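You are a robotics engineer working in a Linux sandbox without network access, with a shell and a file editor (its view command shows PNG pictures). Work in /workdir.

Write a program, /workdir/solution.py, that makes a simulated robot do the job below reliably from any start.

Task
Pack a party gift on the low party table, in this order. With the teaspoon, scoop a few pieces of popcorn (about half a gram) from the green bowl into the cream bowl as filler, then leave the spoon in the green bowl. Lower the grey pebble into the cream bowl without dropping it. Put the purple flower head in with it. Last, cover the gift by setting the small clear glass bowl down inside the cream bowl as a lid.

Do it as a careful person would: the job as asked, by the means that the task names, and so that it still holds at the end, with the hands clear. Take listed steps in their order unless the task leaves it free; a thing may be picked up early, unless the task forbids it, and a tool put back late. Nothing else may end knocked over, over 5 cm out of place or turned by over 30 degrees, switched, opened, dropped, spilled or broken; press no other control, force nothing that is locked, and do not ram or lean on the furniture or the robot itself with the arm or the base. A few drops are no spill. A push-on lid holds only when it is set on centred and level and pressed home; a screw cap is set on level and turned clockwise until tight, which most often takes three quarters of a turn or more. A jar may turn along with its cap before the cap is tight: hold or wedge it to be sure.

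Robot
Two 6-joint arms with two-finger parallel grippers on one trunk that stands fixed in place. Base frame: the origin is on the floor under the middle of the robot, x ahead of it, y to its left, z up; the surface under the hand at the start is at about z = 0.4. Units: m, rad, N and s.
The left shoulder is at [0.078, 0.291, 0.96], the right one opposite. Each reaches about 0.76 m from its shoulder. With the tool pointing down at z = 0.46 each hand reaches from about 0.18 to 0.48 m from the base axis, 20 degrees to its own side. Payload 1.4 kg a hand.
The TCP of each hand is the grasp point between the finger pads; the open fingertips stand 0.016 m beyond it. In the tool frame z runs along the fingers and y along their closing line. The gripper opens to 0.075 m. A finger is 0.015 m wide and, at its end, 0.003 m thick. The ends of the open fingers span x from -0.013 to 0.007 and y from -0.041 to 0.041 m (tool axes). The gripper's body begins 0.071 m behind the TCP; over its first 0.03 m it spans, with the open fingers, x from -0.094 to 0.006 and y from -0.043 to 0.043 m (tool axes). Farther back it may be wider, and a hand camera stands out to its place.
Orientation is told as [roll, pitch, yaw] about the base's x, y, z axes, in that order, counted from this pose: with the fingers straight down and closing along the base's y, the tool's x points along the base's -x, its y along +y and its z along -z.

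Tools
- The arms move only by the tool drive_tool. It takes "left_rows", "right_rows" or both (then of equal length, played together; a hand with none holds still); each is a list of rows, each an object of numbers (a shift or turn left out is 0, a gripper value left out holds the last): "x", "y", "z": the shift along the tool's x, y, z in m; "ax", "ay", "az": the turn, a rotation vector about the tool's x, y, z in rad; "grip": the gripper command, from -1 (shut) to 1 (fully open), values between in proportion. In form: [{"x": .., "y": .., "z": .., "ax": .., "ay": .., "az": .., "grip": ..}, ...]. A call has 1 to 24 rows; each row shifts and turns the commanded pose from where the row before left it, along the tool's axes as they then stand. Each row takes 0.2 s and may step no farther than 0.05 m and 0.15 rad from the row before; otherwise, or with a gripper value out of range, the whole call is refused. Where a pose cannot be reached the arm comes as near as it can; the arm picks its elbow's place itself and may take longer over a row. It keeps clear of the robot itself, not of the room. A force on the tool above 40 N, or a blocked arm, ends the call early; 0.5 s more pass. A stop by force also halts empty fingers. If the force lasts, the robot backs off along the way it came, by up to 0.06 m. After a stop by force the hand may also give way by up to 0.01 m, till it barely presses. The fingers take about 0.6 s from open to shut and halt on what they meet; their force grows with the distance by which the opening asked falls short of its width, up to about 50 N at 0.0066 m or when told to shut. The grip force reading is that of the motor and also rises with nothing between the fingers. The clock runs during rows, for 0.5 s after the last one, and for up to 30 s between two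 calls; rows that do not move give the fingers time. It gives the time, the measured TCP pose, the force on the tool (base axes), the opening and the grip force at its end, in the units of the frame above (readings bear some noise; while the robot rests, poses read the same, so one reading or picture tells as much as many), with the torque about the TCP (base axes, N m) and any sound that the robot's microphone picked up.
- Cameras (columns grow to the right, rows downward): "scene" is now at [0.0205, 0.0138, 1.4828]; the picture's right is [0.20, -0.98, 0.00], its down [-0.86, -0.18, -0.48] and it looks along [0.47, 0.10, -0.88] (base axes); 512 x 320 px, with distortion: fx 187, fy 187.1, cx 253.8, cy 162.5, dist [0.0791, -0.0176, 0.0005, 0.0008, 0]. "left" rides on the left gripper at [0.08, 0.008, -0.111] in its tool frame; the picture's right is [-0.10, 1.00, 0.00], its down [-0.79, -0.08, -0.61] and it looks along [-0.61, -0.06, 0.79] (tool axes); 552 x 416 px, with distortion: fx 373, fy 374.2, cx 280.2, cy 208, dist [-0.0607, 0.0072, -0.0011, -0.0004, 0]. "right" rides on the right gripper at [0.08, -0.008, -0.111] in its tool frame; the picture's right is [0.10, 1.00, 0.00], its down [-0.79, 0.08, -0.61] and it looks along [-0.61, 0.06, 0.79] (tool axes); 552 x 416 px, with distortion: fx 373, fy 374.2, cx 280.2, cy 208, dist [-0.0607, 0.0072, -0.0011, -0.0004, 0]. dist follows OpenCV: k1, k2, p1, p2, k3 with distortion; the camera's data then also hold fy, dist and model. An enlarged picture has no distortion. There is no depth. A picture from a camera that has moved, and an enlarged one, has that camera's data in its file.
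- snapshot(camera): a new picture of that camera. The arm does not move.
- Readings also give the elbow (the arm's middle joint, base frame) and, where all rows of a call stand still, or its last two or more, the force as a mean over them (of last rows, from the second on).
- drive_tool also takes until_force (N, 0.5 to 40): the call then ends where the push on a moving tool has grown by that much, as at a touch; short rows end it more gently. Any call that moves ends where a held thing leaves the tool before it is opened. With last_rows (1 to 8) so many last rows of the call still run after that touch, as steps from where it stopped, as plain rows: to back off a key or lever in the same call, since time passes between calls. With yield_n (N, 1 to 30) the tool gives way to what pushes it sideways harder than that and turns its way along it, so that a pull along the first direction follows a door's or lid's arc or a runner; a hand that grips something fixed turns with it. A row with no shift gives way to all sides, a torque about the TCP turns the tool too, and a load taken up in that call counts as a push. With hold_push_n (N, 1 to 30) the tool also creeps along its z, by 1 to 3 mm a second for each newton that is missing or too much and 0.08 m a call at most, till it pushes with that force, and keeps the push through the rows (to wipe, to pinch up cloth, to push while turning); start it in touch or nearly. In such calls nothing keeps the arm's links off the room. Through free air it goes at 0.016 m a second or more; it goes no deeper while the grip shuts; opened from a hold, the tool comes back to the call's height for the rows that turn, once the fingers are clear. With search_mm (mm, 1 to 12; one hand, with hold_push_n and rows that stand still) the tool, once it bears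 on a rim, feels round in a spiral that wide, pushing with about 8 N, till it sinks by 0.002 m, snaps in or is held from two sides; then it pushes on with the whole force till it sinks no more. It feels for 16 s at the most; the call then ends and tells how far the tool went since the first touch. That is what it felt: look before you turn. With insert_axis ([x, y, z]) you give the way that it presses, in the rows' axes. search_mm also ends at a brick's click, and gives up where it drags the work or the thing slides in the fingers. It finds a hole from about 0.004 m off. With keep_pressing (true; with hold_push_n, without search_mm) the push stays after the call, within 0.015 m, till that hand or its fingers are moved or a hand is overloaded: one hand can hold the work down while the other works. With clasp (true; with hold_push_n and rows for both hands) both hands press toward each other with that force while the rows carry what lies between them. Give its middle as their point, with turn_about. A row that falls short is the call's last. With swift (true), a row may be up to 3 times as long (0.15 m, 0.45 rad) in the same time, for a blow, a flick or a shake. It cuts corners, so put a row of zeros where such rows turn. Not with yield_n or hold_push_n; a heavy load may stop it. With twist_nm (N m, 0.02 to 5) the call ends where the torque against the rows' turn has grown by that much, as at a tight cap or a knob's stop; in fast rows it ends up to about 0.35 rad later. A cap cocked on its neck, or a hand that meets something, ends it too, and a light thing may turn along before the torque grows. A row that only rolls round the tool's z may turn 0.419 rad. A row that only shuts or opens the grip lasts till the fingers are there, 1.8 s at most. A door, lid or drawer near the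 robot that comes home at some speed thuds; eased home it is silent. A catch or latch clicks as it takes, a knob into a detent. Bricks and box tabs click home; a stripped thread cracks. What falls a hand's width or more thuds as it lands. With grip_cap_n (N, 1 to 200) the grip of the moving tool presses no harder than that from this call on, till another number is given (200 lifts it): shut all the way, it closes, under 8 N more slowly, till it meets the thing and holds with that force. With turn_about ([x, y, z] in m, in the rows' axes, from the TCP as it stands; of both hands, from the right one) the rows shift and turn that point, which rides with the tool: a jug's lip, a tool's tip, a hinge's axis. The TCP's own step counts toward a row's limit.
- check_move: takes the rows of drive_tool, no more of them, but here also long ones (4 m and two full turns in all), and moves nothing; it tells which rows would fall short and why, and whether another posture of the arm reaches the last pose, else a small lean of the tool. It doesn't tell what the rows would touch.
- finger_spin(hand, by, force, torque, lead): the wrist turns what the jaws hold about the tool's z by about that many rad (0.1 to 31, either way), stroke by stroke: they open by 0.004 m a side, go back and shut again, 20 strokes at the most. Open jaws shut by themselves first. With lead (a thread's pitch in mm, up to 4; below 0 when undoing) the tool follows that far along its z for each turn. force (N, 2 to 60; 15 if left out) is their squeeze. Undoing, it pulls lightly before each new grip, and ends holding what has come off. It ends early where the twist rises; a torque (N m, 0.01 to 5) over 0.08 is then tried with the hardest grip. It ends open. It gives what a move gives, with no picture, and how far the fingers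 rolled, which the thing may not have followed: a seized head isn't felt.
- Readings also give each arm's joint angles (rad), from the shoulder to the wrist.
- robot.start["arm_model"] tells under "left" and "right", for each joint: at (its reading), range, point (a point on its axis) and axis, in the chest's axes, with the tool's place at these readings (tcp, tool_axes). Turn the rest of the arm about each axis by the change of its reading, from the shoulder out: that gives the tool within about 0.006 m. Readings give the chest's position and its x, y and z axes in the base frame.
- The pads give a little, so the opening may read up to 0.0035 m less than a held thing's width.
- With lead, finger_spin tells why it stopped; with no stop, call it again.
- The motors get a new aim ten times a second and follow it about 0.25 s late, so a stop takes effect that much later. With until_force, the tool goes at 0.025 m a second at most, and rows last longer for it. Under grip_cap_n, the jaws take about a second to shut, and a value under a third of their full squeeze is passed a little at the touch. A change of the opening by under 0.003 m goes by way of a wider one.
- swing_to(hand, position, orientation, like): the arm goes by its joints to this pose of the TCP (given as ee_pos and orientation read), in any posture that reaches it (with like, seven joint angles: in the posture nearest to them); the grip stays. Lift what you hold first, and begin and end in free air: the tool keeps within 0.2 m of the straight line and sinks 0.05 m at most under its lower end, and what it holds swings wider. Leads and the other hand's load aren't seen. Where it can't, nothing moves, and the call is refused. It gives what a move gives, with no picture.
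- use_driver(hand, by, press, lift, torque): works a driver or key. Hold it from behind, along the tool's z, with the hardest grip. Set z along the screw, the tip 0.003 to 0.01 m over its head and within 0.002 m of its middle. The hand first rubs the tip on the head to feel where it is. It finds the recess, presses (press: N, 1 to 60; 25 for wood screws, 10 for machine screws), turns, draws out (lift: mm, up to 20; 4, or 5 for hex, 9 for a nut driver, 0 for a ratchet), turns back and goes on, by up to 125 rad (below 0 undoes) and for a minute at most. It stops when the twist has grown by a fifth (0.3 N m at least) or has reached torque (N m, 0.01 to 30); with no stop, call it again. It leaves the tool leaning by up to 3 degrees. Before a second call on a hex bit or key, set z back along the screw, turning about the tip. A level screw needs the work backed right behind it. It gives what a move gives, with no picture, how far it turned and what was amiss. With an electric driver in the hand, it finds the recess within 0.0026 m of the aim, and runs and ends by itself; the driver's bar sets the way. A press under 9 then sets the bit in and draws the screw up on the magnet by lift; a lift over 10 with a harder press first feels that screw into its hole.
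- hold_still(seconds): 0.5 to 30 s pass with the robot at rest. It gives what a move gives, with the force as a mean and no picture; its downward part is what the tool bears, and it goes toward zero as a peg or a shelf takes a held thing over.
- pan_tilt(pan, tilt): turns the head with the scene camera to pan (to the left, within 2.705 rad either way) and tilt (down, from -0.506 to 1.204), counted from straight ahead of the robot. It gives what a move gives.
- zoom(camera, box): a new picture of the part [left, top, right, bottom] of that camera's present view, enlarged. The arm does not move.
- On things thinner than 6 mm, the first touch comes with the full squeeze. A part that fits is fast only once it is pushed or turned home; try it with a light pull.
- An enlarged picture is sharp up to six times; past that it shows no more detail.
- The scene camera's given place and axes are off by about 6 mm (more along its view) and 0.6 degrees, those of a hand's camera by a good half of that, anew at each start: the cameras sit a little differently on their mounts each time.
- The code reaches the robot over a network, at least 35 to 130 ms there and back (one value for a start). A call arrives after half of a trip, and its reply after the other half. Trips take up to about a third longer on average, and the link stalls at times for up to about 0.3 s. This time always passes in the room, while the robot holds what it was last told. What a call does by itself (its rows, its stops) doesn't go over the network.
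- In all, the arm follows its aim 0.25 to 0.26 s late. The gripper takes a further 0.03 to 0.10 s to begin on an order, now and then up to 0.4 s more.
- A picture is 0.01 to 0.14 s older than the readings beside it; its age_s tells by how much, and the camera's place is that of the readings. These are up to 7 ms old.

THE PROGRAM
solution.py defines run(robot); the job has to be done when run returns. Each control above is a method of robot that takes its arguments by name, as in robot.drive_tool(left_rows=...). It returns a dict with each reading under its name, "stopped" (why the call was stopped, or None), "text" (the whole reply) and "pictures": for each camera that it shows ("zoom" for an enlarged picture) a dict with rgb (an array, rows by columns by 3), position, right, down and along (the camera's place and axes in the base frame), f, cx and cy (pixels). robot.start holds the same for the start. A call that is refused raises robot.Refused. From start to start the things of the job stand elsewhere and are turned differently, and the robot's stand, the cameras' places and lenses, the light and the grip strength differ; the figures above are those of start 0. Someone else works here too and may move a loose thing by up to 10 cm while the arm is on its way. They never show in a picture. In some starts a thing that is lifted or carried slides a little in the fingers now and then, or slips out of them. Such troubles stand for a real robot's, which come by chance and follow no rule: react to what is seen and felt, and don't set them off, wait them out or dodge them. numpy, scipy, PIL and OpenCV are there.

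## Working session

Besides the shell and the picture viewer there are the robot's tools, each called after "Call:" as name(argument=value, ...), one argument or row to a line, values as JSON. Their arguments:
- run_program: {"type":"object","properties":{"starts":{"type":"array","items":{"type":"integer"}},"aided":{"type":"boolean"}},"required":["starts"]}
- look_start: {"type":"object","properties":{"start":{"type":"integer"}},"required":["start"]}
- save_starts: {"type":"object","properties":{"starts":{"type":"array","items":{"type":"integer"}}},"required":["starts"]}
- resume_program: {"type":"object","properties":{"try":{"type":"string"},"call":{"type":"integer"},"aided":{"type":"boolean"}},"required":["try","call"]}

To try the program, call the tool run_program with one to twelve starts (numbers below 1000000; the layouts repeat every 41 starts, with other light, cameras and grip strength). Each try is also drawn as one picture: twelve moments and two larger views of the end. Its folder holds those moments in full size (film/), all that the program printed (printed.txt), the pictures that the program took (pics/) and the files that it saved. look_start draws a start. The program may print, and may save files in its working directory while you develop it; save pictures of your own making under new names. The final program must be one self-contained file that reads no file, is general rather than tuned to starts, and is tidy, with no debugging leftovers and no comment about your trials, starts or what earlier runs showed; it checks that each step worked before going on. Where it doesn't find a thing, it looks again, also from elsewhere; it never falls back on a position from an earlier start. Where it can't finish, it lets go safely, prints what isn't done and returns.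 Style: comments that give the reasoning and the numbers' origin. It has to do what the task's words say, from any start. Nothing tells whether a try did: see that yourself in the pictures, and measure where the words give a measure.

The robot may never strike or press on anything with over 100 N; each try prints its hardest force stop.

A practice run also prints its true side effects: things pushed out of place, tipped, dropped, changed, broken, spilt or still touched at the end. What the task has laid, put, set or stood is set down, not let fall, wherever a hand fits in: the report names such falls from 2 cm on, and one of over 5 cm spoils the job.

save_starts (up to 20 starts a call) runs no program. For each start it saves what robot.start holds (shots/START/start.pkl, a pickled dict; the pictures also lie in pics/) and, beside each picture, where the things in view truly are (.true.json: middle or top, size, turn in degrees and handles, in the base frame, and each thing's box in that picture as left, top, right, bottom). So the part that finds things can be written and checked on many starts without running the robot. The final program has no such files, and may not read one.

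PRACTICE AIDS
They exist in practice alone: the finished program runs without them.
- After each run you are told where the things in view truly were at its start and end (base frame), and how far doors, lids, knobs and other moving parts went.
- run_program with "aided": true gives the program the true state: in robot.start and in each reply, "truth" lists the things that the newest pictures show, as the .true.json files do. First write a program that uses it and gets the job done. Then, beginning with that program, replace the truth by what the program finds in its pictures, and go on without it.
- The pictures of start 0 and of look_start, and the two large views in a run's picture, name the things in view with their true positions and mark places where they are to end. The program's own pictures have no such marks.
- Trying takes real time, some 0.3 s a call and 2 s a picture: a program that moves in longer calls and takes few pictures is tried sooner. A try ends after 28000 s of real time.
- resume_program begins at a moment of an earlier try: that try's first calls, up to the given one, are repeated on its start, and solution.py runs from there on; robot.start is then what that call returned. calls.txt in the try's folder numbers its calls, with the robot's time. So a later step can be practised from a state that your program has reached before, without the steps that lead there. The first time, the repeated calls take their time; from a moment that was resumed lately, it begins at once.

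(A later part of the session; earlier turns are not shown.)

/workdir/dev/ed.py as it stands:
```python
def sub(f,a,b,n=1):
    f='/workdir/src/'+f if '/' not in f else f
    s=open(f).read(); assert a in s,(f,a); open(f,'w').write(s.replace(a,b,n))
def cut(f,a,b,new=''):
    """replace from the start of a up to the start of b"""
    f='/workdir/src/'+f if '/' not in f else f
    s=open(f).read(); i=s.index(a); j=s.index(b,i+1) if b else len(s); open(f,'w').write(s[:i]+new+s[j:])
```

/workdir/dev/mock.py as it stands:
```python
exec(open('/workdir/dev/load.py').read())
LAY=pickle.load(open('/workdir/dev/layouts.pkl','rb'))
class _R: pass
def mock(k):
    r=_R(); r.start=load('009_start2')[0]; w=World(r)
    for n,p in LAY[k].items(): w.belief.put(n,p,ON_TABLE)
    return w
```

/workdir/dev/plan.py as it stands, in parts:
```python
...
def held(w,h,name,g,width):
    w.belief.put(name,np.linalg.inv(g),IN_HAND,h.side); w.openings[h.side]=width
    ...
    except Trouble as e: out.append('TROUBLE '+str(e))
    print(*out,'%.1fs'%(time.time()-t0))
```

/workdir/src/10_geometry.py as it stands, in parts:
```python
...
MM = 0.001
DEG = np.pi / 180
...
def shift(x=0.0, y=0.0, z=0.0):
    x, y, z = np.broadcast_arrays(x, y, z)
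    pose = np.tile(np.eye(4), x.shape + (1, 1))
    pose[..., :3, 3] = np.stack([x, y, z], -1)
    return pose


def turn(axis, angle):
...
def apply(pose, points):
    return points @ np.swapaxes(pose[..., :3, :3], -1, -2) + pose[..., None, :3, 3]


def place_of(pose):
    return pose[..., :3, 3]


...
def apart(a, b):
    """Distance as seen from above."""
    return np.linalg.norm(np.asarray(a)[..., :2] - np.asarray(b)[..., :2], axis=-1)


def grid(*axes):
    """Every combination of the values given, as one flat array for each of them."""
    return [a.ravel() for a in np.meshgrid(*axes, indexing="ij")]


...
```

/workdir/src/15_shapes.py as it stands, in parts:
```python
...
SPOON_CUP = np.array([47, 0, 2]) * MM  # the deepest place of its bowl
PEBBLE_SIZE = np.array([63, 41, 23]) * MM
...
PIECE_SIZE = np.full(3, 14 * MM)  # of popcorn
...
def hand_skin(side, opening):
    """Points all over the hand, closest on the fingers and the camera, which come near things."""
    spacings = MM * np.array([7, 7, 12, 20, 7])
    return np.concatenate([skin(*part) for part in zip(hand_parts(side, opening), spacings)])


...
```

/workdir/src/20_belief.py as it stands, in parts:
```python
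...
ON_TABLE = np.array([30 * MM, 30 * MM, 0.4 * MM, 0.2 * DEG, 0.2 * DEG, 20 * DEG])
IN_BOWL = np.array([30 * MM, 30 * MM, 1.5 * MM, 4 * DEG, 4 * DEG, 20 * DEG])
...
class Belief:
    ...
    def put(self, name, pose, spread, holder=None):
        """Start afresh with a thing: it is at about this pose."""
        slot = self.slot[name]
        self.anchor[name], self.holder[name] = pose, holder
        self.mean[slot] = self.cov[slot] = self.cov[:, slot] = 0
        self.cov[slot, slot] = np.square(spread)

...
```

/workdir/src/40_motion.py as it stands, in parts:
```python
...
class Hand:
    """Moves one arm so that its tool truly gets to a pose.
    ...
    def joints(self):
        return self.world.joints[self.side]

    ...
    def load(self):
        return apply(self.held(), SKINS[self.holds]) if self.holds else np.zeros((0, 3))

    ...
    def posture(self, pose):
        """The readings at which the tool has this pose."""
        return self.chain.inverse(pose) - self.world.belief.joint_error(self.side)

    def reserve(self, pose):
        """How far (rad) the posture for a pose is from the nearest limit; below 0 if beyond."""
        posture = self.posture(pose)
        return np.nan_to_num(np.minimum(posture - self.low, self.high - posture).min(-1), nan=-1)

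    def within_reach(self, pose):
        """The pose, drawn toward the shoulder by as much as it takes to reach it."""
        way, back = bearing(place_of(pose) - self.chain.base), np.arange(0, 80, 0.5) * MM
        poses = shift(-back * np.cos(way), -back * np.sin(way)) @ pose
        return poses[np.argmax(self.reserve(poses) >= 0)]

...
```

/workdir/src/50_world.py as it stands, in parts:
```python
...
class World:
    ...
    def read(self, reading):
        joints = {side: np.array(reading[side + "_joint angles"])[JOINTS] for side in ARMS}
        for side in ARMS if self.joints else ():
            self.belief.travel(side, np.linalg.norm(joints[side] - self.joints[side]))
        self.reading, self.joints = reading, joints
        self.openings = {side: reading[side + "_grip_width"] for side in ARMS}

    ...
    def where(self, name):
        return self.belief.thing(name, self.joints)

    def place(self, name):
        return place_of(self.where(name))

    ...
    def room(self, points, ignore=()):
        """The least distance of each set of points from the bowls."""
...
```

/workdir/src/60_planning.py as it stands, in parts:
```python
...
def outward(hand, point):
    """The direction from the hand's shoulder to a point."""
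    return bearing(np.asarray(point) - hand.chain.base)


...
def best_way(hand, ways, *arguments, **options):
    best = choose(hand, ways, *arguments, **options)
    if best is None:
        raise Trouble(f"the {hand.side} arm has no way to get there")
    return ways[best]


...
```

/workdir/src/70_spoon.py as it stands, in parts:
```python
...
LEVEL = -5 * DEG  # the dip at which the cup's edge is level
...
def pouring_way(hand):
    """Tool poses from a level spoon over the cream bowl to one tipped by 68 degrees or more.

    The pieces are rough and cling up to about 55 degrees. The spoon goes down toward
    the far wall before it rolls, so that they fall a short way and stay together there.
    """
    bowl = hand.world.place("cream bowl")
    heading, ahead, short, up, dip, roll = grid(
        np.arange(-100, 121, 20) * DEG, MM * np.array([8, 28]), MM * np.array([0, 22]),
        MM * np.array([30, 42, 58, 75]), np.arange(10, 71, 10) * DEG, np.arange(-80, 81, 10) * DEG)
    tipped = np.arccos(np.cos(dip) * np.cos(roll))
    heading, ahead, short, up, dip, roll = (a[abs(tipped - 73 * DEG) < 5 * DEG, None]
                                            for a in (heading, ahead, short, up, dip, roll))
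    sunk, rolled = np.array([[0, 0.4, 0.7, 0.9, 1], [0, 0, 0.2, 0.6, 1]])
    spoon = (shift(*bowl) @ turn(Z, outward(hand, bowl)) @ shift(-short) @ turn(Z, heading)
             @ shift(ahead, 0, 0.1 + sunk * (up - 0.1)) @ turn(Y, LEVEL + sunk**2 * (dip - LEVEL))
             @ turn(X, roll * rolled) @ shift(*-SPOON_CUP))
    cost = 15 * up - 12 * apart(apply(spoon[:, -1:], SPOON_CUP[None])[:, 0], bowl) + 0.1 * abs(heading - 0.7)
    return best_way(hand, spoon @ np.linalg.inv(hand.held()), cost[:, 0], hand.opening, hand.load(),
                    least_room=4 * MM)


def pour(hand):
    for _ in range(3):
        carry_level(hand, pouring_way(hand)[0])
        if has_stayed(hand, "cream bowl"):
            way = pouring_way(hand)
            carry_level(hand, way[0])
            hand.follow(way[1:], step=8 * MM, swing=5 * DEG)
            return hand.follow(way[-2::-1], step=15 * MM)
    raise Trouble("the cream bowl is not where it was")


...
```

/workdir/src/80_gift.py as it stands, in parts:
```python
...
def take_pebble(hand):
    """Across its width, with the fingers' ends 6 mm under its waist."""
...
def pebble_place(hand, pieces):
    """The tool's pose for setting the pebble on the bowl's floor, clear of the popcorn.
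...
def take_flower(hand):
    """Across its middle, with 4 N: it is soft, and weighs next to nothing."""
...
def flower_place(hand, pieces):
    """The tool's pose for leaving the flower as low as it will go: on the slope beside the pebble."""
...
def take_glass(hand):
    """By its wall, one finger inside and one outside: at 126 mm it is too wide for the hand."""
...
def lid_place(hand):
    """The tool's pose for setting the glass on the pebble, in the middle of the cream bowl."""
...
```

```bash
cd /workdir && python3 - <<'E'
exec(open('/workdir/dev/ed.py').read())
cut('70_spoon.py','    heading, ahead, short, up, dip, roll = grid(','def pour(','''    choices = grid(np.arange(-100, 121, 20) * DEG, np.array([0, 45]) * DEG, MM * np.array([8, 28]),
                   MM * np.array([0, 22]), MM * np.array([30, 42, 58, 75]),
                   np.arange(10, 71, 10) * DEG, np.arange(-80, 81, 10) * DEG)
    steep = abs(np.arccos(np.prod(np.cos(choices[-2:]), 0)) - 73 * DEG) < 5 * DEG
    heading, swing, ahead, short, up, dip, roll = (choice[steep, None] for choice in choices)
    sunk, rolled = np.array([[0, 0.4, 0.7, 0.9, 1], [0, 0, 0.2, 0.6, 1]])
    cup = (shift(*bowl) @ turn(Z, outward(hand, bowl)) @ shift(-short) @ turn(Z, heading)
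           @ shift(ahead, 0, 0.1 + sunk * (up - 0.1)) @ turn(Z, swing * (1 - rolled))
           @ turn(Y, LEVEL + sunk**2 * (dip - LEVEL)) @ turn(X, roll * rolled))
    cost = 15 * up + 0.2 * swing + 0.1 * abs(heading - 0.7) - 12 * apart(place_of(cup[:, :1]), bowl)
    tools = cup @ shift(*-SPOON_CUP) @ np.linalg.inv(hand.held())
    return best_way(hand, tools, cost[:, 0], hand.opening, hand.load(), least_room=4 * MM)


''')
s=open('/workdir/dev/plan.py').read()
s=s.replace("    print(*out","""    if 'left' in sys.argv:
      out=[k]; h=w.hands['left']; grabbed={}
      def inspect(*a): pass
      def come_down(hand,name,g,opening,above=0): grabbed['g']=g; hand.aim=w.joints['left']=hand.posture(hand.within_reach(w.where(name)@g))
      touch_down=lambda *a: come_down(*a)
      def take(hand,name,g,*a): held(w,hand,name,g,{'pebble':.038,'flower':.045,'glass bowl':.003}[name])
      def draw_in(hand,name,p):
          a=w.where(name); az=outward(hand,place_of(a)); w.belief.put(name,shift(-.045*np.cos(az),-.045*np.sin(az))@a,ON_TABLE); out.append('draw')
      Hand.rise=lambda *a,**k: None
      pieces=np.c_[apply(turn(Z,k*1.),np.array([[30,0,0],[28,14,0],[28,-14,0],[17,7,0]])*MM)[:,:2],np.zeros(4)]; c=w.place('cream bowl')
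      try:
        take_pebble(h); out.append('peb z%s'%grabbed['g'][:3,2].round(1)); T=pebble_place(h,pieces); P=T@h.held(); w.belief.put('pebble',P,IN_BOWL)
        loc=apply(np.linalg.inv(P),pieces+c)[:,:2]; out.append('off %.0f under %.2f room %.0f'%(apart(place_of(P),c)*1e3,np.linalg.norm(loc/(PEBBLE_SIZE+PIECE_SIZE)[:2]*2,axis=1).min(),1e3*w.room(apply(T,hand_skin('left',.044)))))
        take_flower(h); out.append('fl z%s'%grabbed['g'][:3,2].round(1)); T=flower_place(h,pieces); P=T@h.held(); w.belief.put('flower',P,IN_BOWL); out.append('r %.0f z %.0f tilt %.0f'%(apart(place_of(P),c)*1e3,(P[2,3]-.4)*1e3,np.arccos(min(1,P[2,2]))/DEG))
        take_glass(h); out.append('gl z%s'%grabbed['g'][:3,2].round(1)); T=lid_place(h); out.append('room %.0f res %.2f'%(1e3*w.room(apply(T,hand_skin('left',.012))),h.reserve(T)))
      except Trouble as e: out.append('TROUBLE '+str(e))
    print(*out""")
open('/workdir/dev/plan.py','w').write(s)
E
python3 dev/plan.py | sed 's/shift([^)]*)/S/g' | grep -E "TROUBLE|^(13|15|30|26|33|2) "; python3 dev/plan.py left
```

```text
2 scoop 102 roll 0 pour head 0 dip 50 roll 60 r 18 z 42 0.1s
13 scoop 87 roll 0 pour head 12 dip 50 roll 60 r 17 z 42 0.1s
15 draw S scoop 117 roll -0 pour head 1 dip 40 roll 70 r 17 z 75 0.2s
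26 scoop 86 roll -0 pour head 7 dip 30 roll 70 r 17 z 75 0.2s
30 draw S scoop 98 roll 0 pour head 1 dip 40 roll 70 r 17 z 58 0.2s
33 scoop 108 roll 0 pour head 97 dip 50 roll -70 r 19 z 42 0.2s
0 peb z[-0.4  0.  -0.9] off 12 under 1.04 room -1 fl z[ 0.2  0.3 -0.9] r 30 z 30 tilt 12 gl z[-0.4  0.2 -0.9] room -3 res 0.12 0.5s
1 peb z[-0.4  0.  -0.9] off 12 under 1.02 room -1 draw draw fl z[ 0.7  0.1 -0.7] r 26 z 28 tilt 0 gl z[-0.4  0.2 -0.9] room -3 res 0.13 0.5s
2 peb z[-0.4  0.  -0.9] off 12 under 0.86 room 1 fl z[ 0.4 -0.4 -0.8] r 26 z 28 tilt 0 gl z[-0.5  0.1 -0.9] room -3 res 0.19 0.3s
3 peb z[-0.4  0.  -0.9] off 12 under 0.97 room -1 fl z[-0.4 -0.2 -0.9] r 26 z 28 tilt 0 gl z[-0.5  0.1 -0.9] room -3 res 0.19 0.4s
4 peb z[-0.4  0.  -0.9] off 12 under 1.03 room -1 draw draw draw draw fl z[ 0.1 -0.6 -0.8] r 26 z 26 tilt 0 gl z[-0.5  0.1 -0.9] room -3 res 0.19 0.7s
5 peb z[-0.4  0.  -0.9] off 12 under 0.99 room -1 fl z[-0.1  0.5 -0.9] r 26 z 26 tilt 0 gl z[-0.5  0.1 -0.9] room -3 res 0.09 0.4s
6 peb z[-0.4  0.  -0.9] off 12 under 0.98 room 1 draw fl z[ 0.4  0.2 -0.9] r 26 z 26 tilt 0 gl z[-0.4  0.2 -0.9] room -3 res 0.09 0.5s
7 peb z[-0.4  0.  -0.9] off 12 under 1.00 room 1 fl z[-0.4  0.1 -0.9] r 26 z 26 tilt 0 gl z[-0.5  0.1 -0.9] room -3 res 0.07 0.5s
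8 peb z[-0.4  0.  -0.9] off 12 under 0.90 room -1 draw draw draw fl z[ 0.3 -0.5 -0.8] r 26 z 28 tilt 0 gl z[-0.5  0.1 -0.9] room -3 res 0.19 0.5s
9 peb z[-0.4  0.  -0.9] TROUBLE the left arm has no way to get there 0.3s
10 peb z[-0.4  0.  -0.9] off 12 under 1.01 room 1 draw draw draw draw fl z[-0.3 -0.5 -0.8] r 26 z 27 tilt 0 gl z[-0.5  0.1 -0.9] room -3 res 0.19 0.5s
11 peb z[-0.4  0.  -0.9] off 12 under 0.96 room -1 fl z[ 0.3 -0.3 -0.9] r 26 z 26 tilt 0 gl z[-0.5  0.1 -0.9] room -3 res 0.21 0.4s
12 peb z[-0.4  0.  -0.9] off 12 under 0.99 room 1 draw draw draw draw fl z[-0.6  0.2 -0.8] r 26 z 26 tilt 0 gl z[-0.5  0.1 -0.9] room -3 res 0.12 0.6s
13 peb z[-0.4  0.  -0.9] off 12 under 0.98 room -1 fl z[-0.  -0.6 -0.8] r 26 z 27 tilt 0 gl z[-0.5 -0.  -0.9] room -3 res 0.02 0.3s
14 peb z[-0.4  0.  -0.9] TROUBLE the left arm has no way to get there 0.3s
15 peb z[-0.5  0.  -0.9] off 12 under 0.96 room -1 fl z[-0.5  0.2 -0.9] r 26 z 28 tilt 0 gl z[-0.5  0.1 -0.9] room -3 res 0.35 0.4s
16 peb z[-0.4  0.  -0.9] TROUBLE the left arm has no way to get there 0.3s
17 peb z[-0.4  0.  -0.9] TROUBLE the left arm has no way to get there 0.2s
18 peb z[-0.4  0.  -0.9] off 12 under 0.97 room -1 draw fl z[ 0.5  0.2 -0.8] r 26 z 26 tilt 0 gl z[-0.5  0.1 -0.9] room -3 res 0.11 0.3s
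19 peb z[-0.4  0.  -0.9] off 12 under 0.99 room 1 fl z[-0.1 -0.4 -0.9] r 26 z 26 tilt 0 gl z[-0.4  0.2 -0.9] room -3 res 0.12 0.4s
20 peb z[-0.4  0.  -0.9] off 12 under 0.95 room -1 draw fl z[-0.6 -0.3 -0.8] r 26 z 27 tilt 0 gl z[-0.4  0.2 -0.9] room -3 res 0.12 0.4s
21 peb z[-0.4  0.  -0.9] off 12 under 0.97 room 1 fl z[ 0.3 -0.4 -0.9] r 26 z 27 tilt 0 gl z[-0.5  0.1 -0.9] TROUBLE the left arm has no way to get there 0.5s
22 peb z[-0.4  0.  -0.9] off 12 under 1.00 room 1 fl z[-0.2 -0.6 -0.8] r 26 z 27 tilt 0 gl z[-0.5  0.1 -0.9] room -3 res 0.22 0.3s
23 peb z[-0.4  0.  -0.9] off 12 under 0.99 room 1 fl z[-0.2  0.4 -0.9] r 26 z 26 tilt 0 gl z[-0.4  0.2 -0.9] room -3 res 0.07 0.4s
24 peb z[-0.4  0.  -0.9] off 12 under 0.98 room 1 draw draw draw draw fl z[ 0.3  0.5 -0.8] r 26 z 26 tilt 0 gl z[-0.5  0.1 -0.9] room -3 res 0.22 0.8s
25 peb z[-0.4  0.  -0.9] off 12 under 0.97 room 1 fl z[-0.4  0.1 -0.9] r 26 z 27 tilt 0 gl z[-0.4  0.2 -0.9] room -3 res 0.11 0.4s
26 peb z[-0.4  0.  -0.9] off 12 under 1.00 room -1 fl z[ 0.  -0.3 -1. ] r 26 z 26 tilt 0 gl z[-0.5 -0.  -0.9] room -3 res 0.17 0.3s
27 peb z[-0.4  0.  -0.9] off 12 under 0.99 room -1 draw draw draw fl z[-0.3  0.6 -0.8] r 26 z 28 tilt 0 gl z[-0.5  0.1 -0.9] room -3 res 0.06 0.6s
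28 peb z[-0.4  0.  -0.9] off 12 under 0.98 room -1 fl z[-0.3 -0.5 -0.8] r 26 z 26 tilt 0 gl z[-0.5 -0.  -0.9] room -3 res 0.16 0.6s
29 peb z[-0.4  0.  -0.9] off 12 under 0.97 room -1 fl z[ 0.1  0.5 -0.9] r 26 z 26 tilt 0 gl z[-0.5  0.1 -0.9] room -3 res 0.12 0.5s
30 peb z[-0.5  0.  -0.9] off 12 under 0.94 room -1 fl z[ 0.  -0.7 -0.7] r 26 z 26 tilt 0 gl z[-0.5  0.1 -0.9] room -3 res 0.35 0.6s
31 peb z[-0.4  0.  -0.9] off 12 under 0.99 room -1 fl z[-0.1  0.4 -0.9] r 26 z 27 tilt 0 gl z[-0.5  0.1 -0.9] room -3 res 0.19 0.5s
32 peb z[-0.4  0.  -0.9] off 12 under 0.97 room -1 draw draw draw fl z[ 0.6 -0.1 -0.8] r 26 z 27 tilt 0 gl z[-0.5  0.1 -0.9] room -3 res 0.17 0.5s
33 peb z[-0.5  0.  -0.9] off 10 under 0.79 room 1 fl z[ 0.3  0.6 -0.8] r 26 z 28 tilt 0 gl z[-0.5  0.1 -0.9] room -3 res 0.27 0.3s
34 peb z[-0.4  0.  -0.9] off 12 under 0.95 room 1 draw fl z[-0.5 -0.2 -0.9] r 26 z 28 tilt 0 gl z[-0.5  0.1 -0.9] room -3 res 0.19 0.4s
35 peb z[-0.4  0.  -0.9] off 12 under 0.98 room -1 draw fl z[-0.4 -0.4 -0.9] r 26 z 27 tilt 0 gl z[-0.5  0.1 -0.9] room -3 res 0.24 0.4s
36 peb z[-0.4  0.  -0.9] off 12 under 0.97 room 1 fl z[ 0.3  0.3 -0.9] r 26 z 26 tilt 0 gl z[-0.5  0.1 -0.9] room -3 res 0.05 0.5s
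37 peb z[-0.4  0.  -0.9] TROUBLE the left arm has no way to get there 0.4s
38 peb z[-0.5  0.  -0.9] off 12 under 1.02 room -1 fl z[ 0.4 -0.  -0.9] r 26 z 28 tilt 0 gl z[-0.5  0.1 -0.9] room -3 res 0.29 0.4s
39 peb z[-0.4  0.  -0.9] off 12 under 0.92 room 1 fl z[-0.3 -0.2 -0.9] r 26 z 27 tilt 0 gl z[-0.5  0.1 -0.9] room -3 res 0.19 0.4s
```

```bash
cd /workdir && wc -l src/* dev/*.py && cat dev/build.sh && cat src/10_geometry.py src/15_shapes.py src/20_belief.py
```

```text
   164 src/10_geometry.py
   109 src/15_shapes.py
    90 src/20_belief.py
   280 src/30_vision.py
    14 src/32_fingers.py
   141 src/35_looks.py
    35 src/37_popcorn.py
   178 src/40_motion.py
   154 src/50_world.py
    75 src/60_planning.py
    89 src/65_search.py
    96 src/68_handling.py
   217 src/70_spoon.py
   182 src/80_gift.py
    53 src/90_run.py
    68 dev/ba.py
    29 dev/ba2.py
    82 dev/base0.py
    32 dev/base1.py
    33 dev/common.py
    86 dev/debug.py
     7 dev/ed.py
    17 dev/evl.py
    27 dev/exp1.py
    33 dev/exp2.py
    40 dev/exp3.py
    38 dev/exp4.py
    32 dev/exp5.py
    27 dev/exp6.py
    19 dev/kin.py
    32 dev/load.py
     7 dev/mock.py
    15 dev/mont.py
    39 dev/plan.py
    37 dev/pnp0.py
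     9 dev/sheet.py
    14 dev/tab.py
    16 dev/tab2.py
  2616 total
#!/bin/bash
# build.sh [experiment.py] : joins the parts with the practice logging
cd /workdir; cat src/[0-9]*.py $1 dev/debug.py > solution.py; python3 -m py_compile solution.py && wc -l solution.py
import cv2
import numpy as np
from scipy.ndimage import map_coordinates
from scipy.spatial import ConvexHull
from scipy.spatial.transform import Rotation

MM = 0.001
DEG = np.pi / 180
TABLE = 0.400  # height of the table top; the fingertips feel for it where it matters


class Trouble(Exception):
    """A step cannot be done or did not work."""


# --------------------------------------------------------------------------- poses
# A pose is a 4 x 4 matrix. The helpers take arrays of numbers and then give
# arrays of poses, so that a planner can weigh thousands of them at once.

X, Y, Z = 0, 1, 2
DOWN = np.diag([-1.0, 1.0, -1.0, 1.0])  # the tool's axes at roll = pitch = yaw = 0


def shift(x=0.0, y=0.0, z=0.0):
    x, y, z = np.broadcast_arrays(x, y, z)
    pose = np.tile(np.eye(4), x.shape + (1, 1))
    pose[..., :3, 3] = np.stack([x, y, z], -1)
    return pose


def turn(axis, angle):
    pose = np.tile(np.eye(4), np.shape(angle) + (1, 1))
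    i, j = (axis + 1) % 3, (axis + 2) % 3
    pose[..., i, i] = pose[..., j, j] = np.cos(angle)
    pose[..., j, i] = np.sin(angle)
    pose[..., i, j] = -np.sin(angle)
    return pose


def aimed(azimuth, lean, spin=0.0):
    """The tool's axes with the fingers leaning from straight down toward azimuth, then rolled.

    Without spin the fingers close on a level line, and the camera trails behind.
    """
    return turn(Z, azimuth) @ turn(Y, -np.asarray(lean)) @ turn(Z, spin) @ DOWN


def nudge(six):
    """The pose made of a shift (first three numbers) and a rotation vector (last three)."""
    pose = np.eye(4)
    pose[:3, :3] = cv2.Rodrigues(np.array(six[3:], float))[0]
    pose[:3, 3] = six[:3]
    return pose


def six_of(pose):
    return np.r_[pose[:3, 3], Rotation.from_matrix(pose[:3, :3]).as_rotvec()]


def apply(pose, points):
    return points @ np.swapaxes(pose[..., :3, :3], -1, -2) + pose[..., None, :3, 3]


def place_of(pose):
    return pose[..., :3, 3]


def bearing(vector):
    return np.arctan2(vector[..., 1], vector[..., 0])


def wrap(angle):
    return (angle + np.pi) % (2 * np.pi) - np.pi


def apart(a, b):
    """Distance as seen from above."""
    return np.linalg.norm(np.asarray(a)[..., :2] - np.asarray(b)[..., :2], axis=-1)


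def grid(*axes):
    """Every combination of the values given, as one flat array for each of them."""
    return [a.ravel() for a in np.meshgrid(*axes, indexing="ij")]


def between(a, b, step, swing):
    """Poses on the straight way from a to b, at most step and swing apart, without a."""
    whole = six_of(np.linalg.inv(a) @ b)
    count = max(np.linalg.norm(whole[:3]) / step, np.linalg.norm(whole[3:]) / swing, 1)
    count = int(np.ceil(count - 1e-6))
    return np.array([a @ nudge(whole * k / count) for k in range(1, count + 1)])


def ring(radius, height, count=48):
    angle = np.linspace(0, 2 * np.pi, count, endpoint=False)
    return np.c_[radius * np.cos(angle), radius * np.sin(angle), np.full(count, height)]


# --------------------------------------------------------------------------- kinematics

JOINTS = [0, 1, 3, 4, 5, 6]  # the readings hold seven angles, of which the third is idle


class Chain:
    """An arm: a turn about z, three about y, and a wrist that turns about x and z.

    The arm model is brought to the posture in which the upper arm is level and
    the fingers point down. There all axes lie along the base's, which gives the
    inverse in closed form.
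    """

    SQUARE = np.array([0, 90, 90, 0, 90, 0]) * DEG

    def __init__(self, start, side):
        model = start["arm_model"][side]
        chest = np.eye(4)
        chest[:3, :3], chest[:3, 3] = np.transpose(start["chest axes"]), start["chest position"]
        self.low, self.high = np.array(model["range"])[JOINTS].T
        moved, points, axes = chest, [], []
        for joint, square in zip(JOINTS, self.SQUARE):
            point, axis = np.array(model["point"][joint]), np.array(model["axis"][joint])
            points.append(apply(moved, point[None])[0])
            axes.append(moved[:3, :3] @ axis)
            spin = nudge(np.r_[0, 0, 0, axis * (square - model["at"][joint])])
            moved = moved @ shift(*point) @ spin @ shift(*-point)
        self.sign = np.round(axes).sum(1)
        self.base, self.shoulder, self.elbow, self.wrist = points[:4]
        self.cross = np.array([points[5][X], self.base[Y], points[4][Z]])  # last two axes meet
        self.tool = shift(*apply(moved, np.array([model["tcp"]]))[0] - self.cross) @ DOWN

    def links(self, joints):
        """Poses at the shoulder, the elbow, the wrist and the tool."""
        a = np.moveaxis((joints - self.SQUARE) * self.sign, -1, 0)
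        shoulder = shift(*self.base) @ turn(Z, a[0]) @ shift(*self.shoulder - self.base)
        elbow = shoulder @ turn(Y, a[1]) @ shift(*self.elbow - self.shoulder)
        wrist = elbow @ turn(Y, a[2]) @ shift(*self.wrist - self.elbow)
        cross = wrist @ turn(Y, a[3]) @ shift(*self.cross - self.wrist)
        return shoulder, elbow, wrist, cross @ turn(X, a[4]) @ turn(Z, a[5]) @ self.tool

    def forward(self, joints):
        return self.links(joints)[-1]

    def inverse(self, pose):
        """Joint angles with the elbow up; not a number where the arm is too short."""
        cross = pose @ np.linalg.inv(self.tool)
        azimuth = bearing(place_of(cross) - self.base)
        flat = shift(*self.base) @ turn(Z, -azimuth) @ shift(*-self.base) @ cross
        pitch = np.arctan2(flat[..., X, Z], flat[..., Z, Z])
        swing = np.arcsin(np.clip(-flat[..., Y, Z], -1, 1))
        roll = np.arctan2(flat[..., Y, X], flat[..., Y, Y])

        def plane(v):  # in the arm's plane, a turn about y adds to this number's angle
            return v[..., X] - 1j * v[..., Z]

        upper, fore = plane(self.elbow - self.shoulder), plane(self.wrist - self.elbow)
        span = plane(place_of(flat) - self.shoulder)
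        span = span - plane(self.cross - self.wrist) * np.exp(1j * pitch)
        cosine = (abs(span) ** 2 - abs(upper) ** 2 - abs(fore) ** 2) / (2 * abs(upper * fore))
        bend = np.arccos(np.where(abs(cosine) < 1, cosine, np.nan)) - np.angle(fore / upper)
        lift = np.arctan2(span.imag, span.real) - np.angle(upper + fore * np.exp(1j * bend))
        angles = np.stack([azimuth, lift, bend, pitch - lift - bend, swing, roll], -1)
        return self.SQUARE + angles * self.sign


# --------------------------------------------------------------------------- shapes
# Measured in close-up pictures. A thing's frame has its origin under its middle,
# on what it stands on; x runs along it.

# Outer radius against height, from the foot to the rim. The walls are 3-4 mm thick.
BOWL_WALL = MM * np.array([(28, 1), (46.4, 10), (54.6, 20), (59, 30), (64.6, 40), (69.2, 50),
                           (72.2, 57), (70, 59.5)])
BOWL_LIP = MM * np.array([(72.2, 57), (71.6, 58.7), (70, 59.5)])
GLASS_WALL = MM * np.array([(28, 0), (43, 9), (53, 21), (59, 32), (62, 39)])
BOWL_FLOOR, BOWL_RIM = 4.5 * MM, 61 * MM
GLASS_FLOOR, GLASS_RIM = 4.5 * MM, 40 * MM

# Stations along the spoon from its tip to the handle's end: x, half width, height.
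SPOON_LINE = MM * np.array([
    (70, 0.5, 7.5), (68, 4.5, 7.6), (64, 8.3, 7.9), (57, 11.8, 8.4), (47, 13.9, 9),
    (37, 12.8, 9.8), (30, 9, 10.8), (26, 4.8, 11.6), (23, 2.4, 12.2), (17, 2.1, 13),
    (0, 2.6, 10.8), (-20, 3.3, 6.5), (-43, 4.1, 2.6), (-58, 4.2, 1.3), (-66, 4, 1.8),
    (-70, 1.5, 2.3)])
SPOON_CUP = np.array([47, 0, 2]) * MM  # the deepest place of its bowl
PEBBLE_SIZE = np.array([63, 41, 23]) * MM
# The dots painted on the pebble: the yellow one, then the large teal ones anticlockwise.
DAISY = MM * np.array([(0, 0, 21.8), (-2.5, -8.5, 20.9), (7.1, -5.6, 20.3), (6.5, 5.6, 20.8),
                       (-2.7, 8.3, 21.2)])
FLOWER_SIZE = np.array([48, 48, 12]) * MM
PETAL_TIPS = np.array([23, 7]) * MM  # their mean radius and height
PIECE_SIZE = np.full(3, 14 * MM)  # of popcorn


def ellipsoid(size):
    levels = np.linspace(-80, 80, 9) * DEG
    return np.concatenate([ring(np.cos(a), 1 + np.sin(a), 32) for a in levels]) * size / 2


def box(xs, ys, zs):
    return np.transpose(grid(xs, ys, zs)) * MM


def hand_parts(side, opening):
    """Corners of the hand's convex parts in the tool frame: two fingers, rack, motor, camera.

    The sizes are the stated ones, widened to what the pictures show of the fingers' roots.
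    """
    tip, root = box([-7, 6], [0, 3], [16]), box([-94, 7], [0, 30], [-66])
    finger = np.stack([tip, root], 1).reshape(8, 3) + [0, opening / 2, 0]
    sideways = 8 if side == "left" else -8
    return [finger, finger * [1, -1, 1],
            box([-94, 7], [-45, 45], [-66, -90]),
            box([-78, -10], [-32, 32], [-90, -200]),
            box([73, 104], [sideways - 13, sideways + 13], [-106, -138])]


FINGERTIP = np.array([4.7, 2.1, 15]) * MM  # what the camera sees as a tip, from the finger's face


def skin(corners, spacing):
    """Points over the surface of a six-sided part, given its corners in grid order."""
    corners = corners.reshape(2, 2, 2, 3)
    counts = [int(np.linalg.norm(np.diff(corners, axis=k), axis=-1).max() / spacing) + 2
              for k in range(3)]
    shares = np.transpose(grid(*[np.linspace(0, 1, count) for count in counts]))
    shares = shares[np.any(shares % 1 == 0, axis=1)]
    u, v, w = (np.c_[1 - share, share] for share in shares.T)
    return np.einsum("ni,nj,nk,ijkc->nc", u, v, w, corners)


def hand_skin(side, opening):
    """Points all over the hand, closest on the fingers and the camera, which come near things."""
    spacings = MM * np.array([7, 7, 12, 20, 7])
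    return np.concatenate([skin(*part) for part in zip(hand_parts(side, opening), spacings)])


def spoon_skin():
    """Points along the spoon's edges and its underside, which lies 2-8 mm below them."""
    xs = np.arange(-70, 71, 3) * MM
    widths, heights = (np.interp(xs, SPOON_LINE[::-1, X], SPOON_LINE[::-1, k]) for k in (Y, Z))
    keel = heights - np.interp(xs, MM * np.array([23, 35, 47, 60, 70]), MM * np.array([2, 8, 9, 6, 1]))
    return np.r_[np.c_[xs, widths, heights], np.c_[xs, -widths, heights], np.c_[xs, 0 * xs, keel]]


SKINS = {"spoon": spoon_skin(), "pebble": ellipsoid(PEBBLE_SIZE),
         "flower": np.concatenate([ring(r * PETAL_TIPS[0], 0, 16) for r in (0.3, 0.7, 1)]),
         "glass bowl": np.concatenate([ring(*level) for level in GLASS_WALL])}


class Vessel:
    """Distances to a round bowl, looked up in a table of its cross-section (1 mm cells)."""

    def __init__(self, wall, floor):
        outer = np.r_[[[0, 0]], wall]
        self.inner = np.c_[wall[:, 0] - 4 * MM, np.maximum(wall[:, 1] + 1 * MM, floor)]
        solid = np.zeros((200, 200), np.uint8)
        cv2.fillPoly(solid, [np.int32(np.r_[outer, self.inner[::-1], [[0, floor]]] / MM + 0.5)], 1)
        self.table = MM * (cv2.distanceTransform(1 - solid, cv2.DIST_L2, 5)
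                           - cv2.distanceTransform(solid, cv2.DIST_L2, 5))

    def distance(self, points, foot):
        cells = [np.clip(length / MM + 0.5, 0, 199).astype(int)
                 for length in (points[..., Z] - foot[Z], apart(points, foot))]
        return self.table[cells[0], cells[1]]

    def inside(self, radius):
        """The height of the inner surface at that distance from the middle."""
        return np.interp(radius, *self.inner[:-1].T)


VESSELS = {"green bowl": Vessel(BOWL_WALL, BOWL_FLOOR), "cream bowl": Vessel(BOWL_WALL, BOWL_FLOOR),
           "glass bowl": Vessel(GLASS_WALL, GLASS_FLOOR)}


# --------------------------------------------------------------------------- belief

ARMS = ("left", "right")
THINGS = ("green bowl", "cream bowl", "glass bowl", "pebble", "flower", "spoon")

# Standard deviations of a thing's shift and turn along its own axes.
ON_TABLE = np.array([30 * MM, 30 * MM, 0.4 * MM, 0.2 * DEG, 0.2 * DEG, 20 * DEG])
IN_BOWL = np.array([30 * MM, 30 * MM, 1.5 * MM, 4 * DEG, 4 * DEG, 20 * DEG])
ANYHOW = np.array([30 * MM, 30 * MM, 15 * MM, 20 * DEG, 20 * DEG, 20 * DEG])


def jacobian(function, at, which):
    value = function(at)
    steps = np.eye(len(at))[which] * 1e-5
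    return value, np.transpose([function(at + step) - value for step in steps]) / 1e-5


class Belief:
    """A Kalman filter over all that the readings and the first guesses get wrong.

    Every entry has six numbers. An arm has its joints' zero errors, and a part
    that changes with the posture ("give"). A camera has the error of its mount,
    a thing the offset from the pose at which it was first put down here.
    """

    def __init__(self, chains):
        spreads = {"scene camera": [6 * MM, 6 * MM, 10 * MM] + [0.6 * DEG] * 3}
        for side in ARMS:
            spreads[side] = [1.2 * DEG] * 3 + [2 * DEG] * 3  # adds up to the stated 2-6 degrees
            spreads[side + " give"] = [0.25 * DEG] * 6
            spreads[side + " camera"] = [3.5 * MM, 3.5 * MM, 6 * MM] + [0.35 * DEG] * 3
        spreads.update({name: ON_TABLE for name in THINGS})
        self.slot = {name: np.arange(6) + 6 * k for k, name in enumerate(spreads)}
        self.spreads = {name: np.array(spread) for name, spread in spreads.items()}
        self.mean = np.zeros(6 * len(spreads))
        self.cov = np.diag(np.concatenate(list(spreads.values())) ** 2)
        self.chains = chains
        self.anchor = {}  # a thing's pose, in the base frame or in its holder's tool frame
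        self.holder = {}

    def entry(self, name, state=None):
        return (self.mean if state is None else state)[self.slot[name]]

    def joint_error(self, side, state=None):
        return self.entry(side, state) + self.entry(side + " give", state)

    def tool(self, side, joints, state=None):
        return self.chains[side].forward(joints[side] + self.joint_error(side, state))

    def thing(self, name, joints, state=None):
        pose = self.anchor[name] @ nudge(self.entry(name, state))
        return self.tool(self.holder[name], joints, state) @ pose if self.holder[name] else pose

    def put(self, name, pose, spread, holder=None):
        """Start afresh with a thing: it is at about this pose."""
        slot = self.slot[name]
        self.anchor[name], self.holder[name] = pose, holder
        self.mean[slot] = self.cov[slot] = self.cov[:, slot] = 0
        self.cov[slot, slot] = np.square(spread)

    def travel(self, side, distance):
        """The joints have turned this far (rad); a radian makes the give all but new."""
        slot, kept = self.slot[side + " give"], np.exp(-distance)
        self.mean[slot] *= kept
        self.cov[slot] *= kept
        self.cov[:, slot] *= kept
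        self.cov[slot, slot] += (1 - kept**2) * self.spreads[side + " give"] ** 2

    def update(self, misfit, names, limit=np.inf):
        """Take in a measurement, unless it is too unlikely (chi-square over limit).

        misfit gives, for a state, the measurement's errors in standard deviations;
        names are the entries that it depends on.
        """
        which = np.concatenate([self.slot[name] for name in dict.fromkeys(names)])
        prior, state = self.cov[np.ix_(which, which)], self.mean
        for _ in range(3):
            errors, slope = jacobian(misfit, state, which)
            weight = slope.T @ slope
            soften = np.linalg.inv(np.eye(len(which)) + weight @ prior)
            pull = soften @ slope.T @ (slope @ (state - self.mean)[which] - errors)
            state = self.mean + self.cov[:, which] @ pull
        if pull @ prior @ pull + np.sum(misfit(state) ** 2) > limit:
            return False
        self.mean = state
        self.cov = self.cov - self.cov[:, which] @ soften @ weight @ self.cov[which]
        self.cov = (self.cov + self.cov.T) / 2
        return True
```

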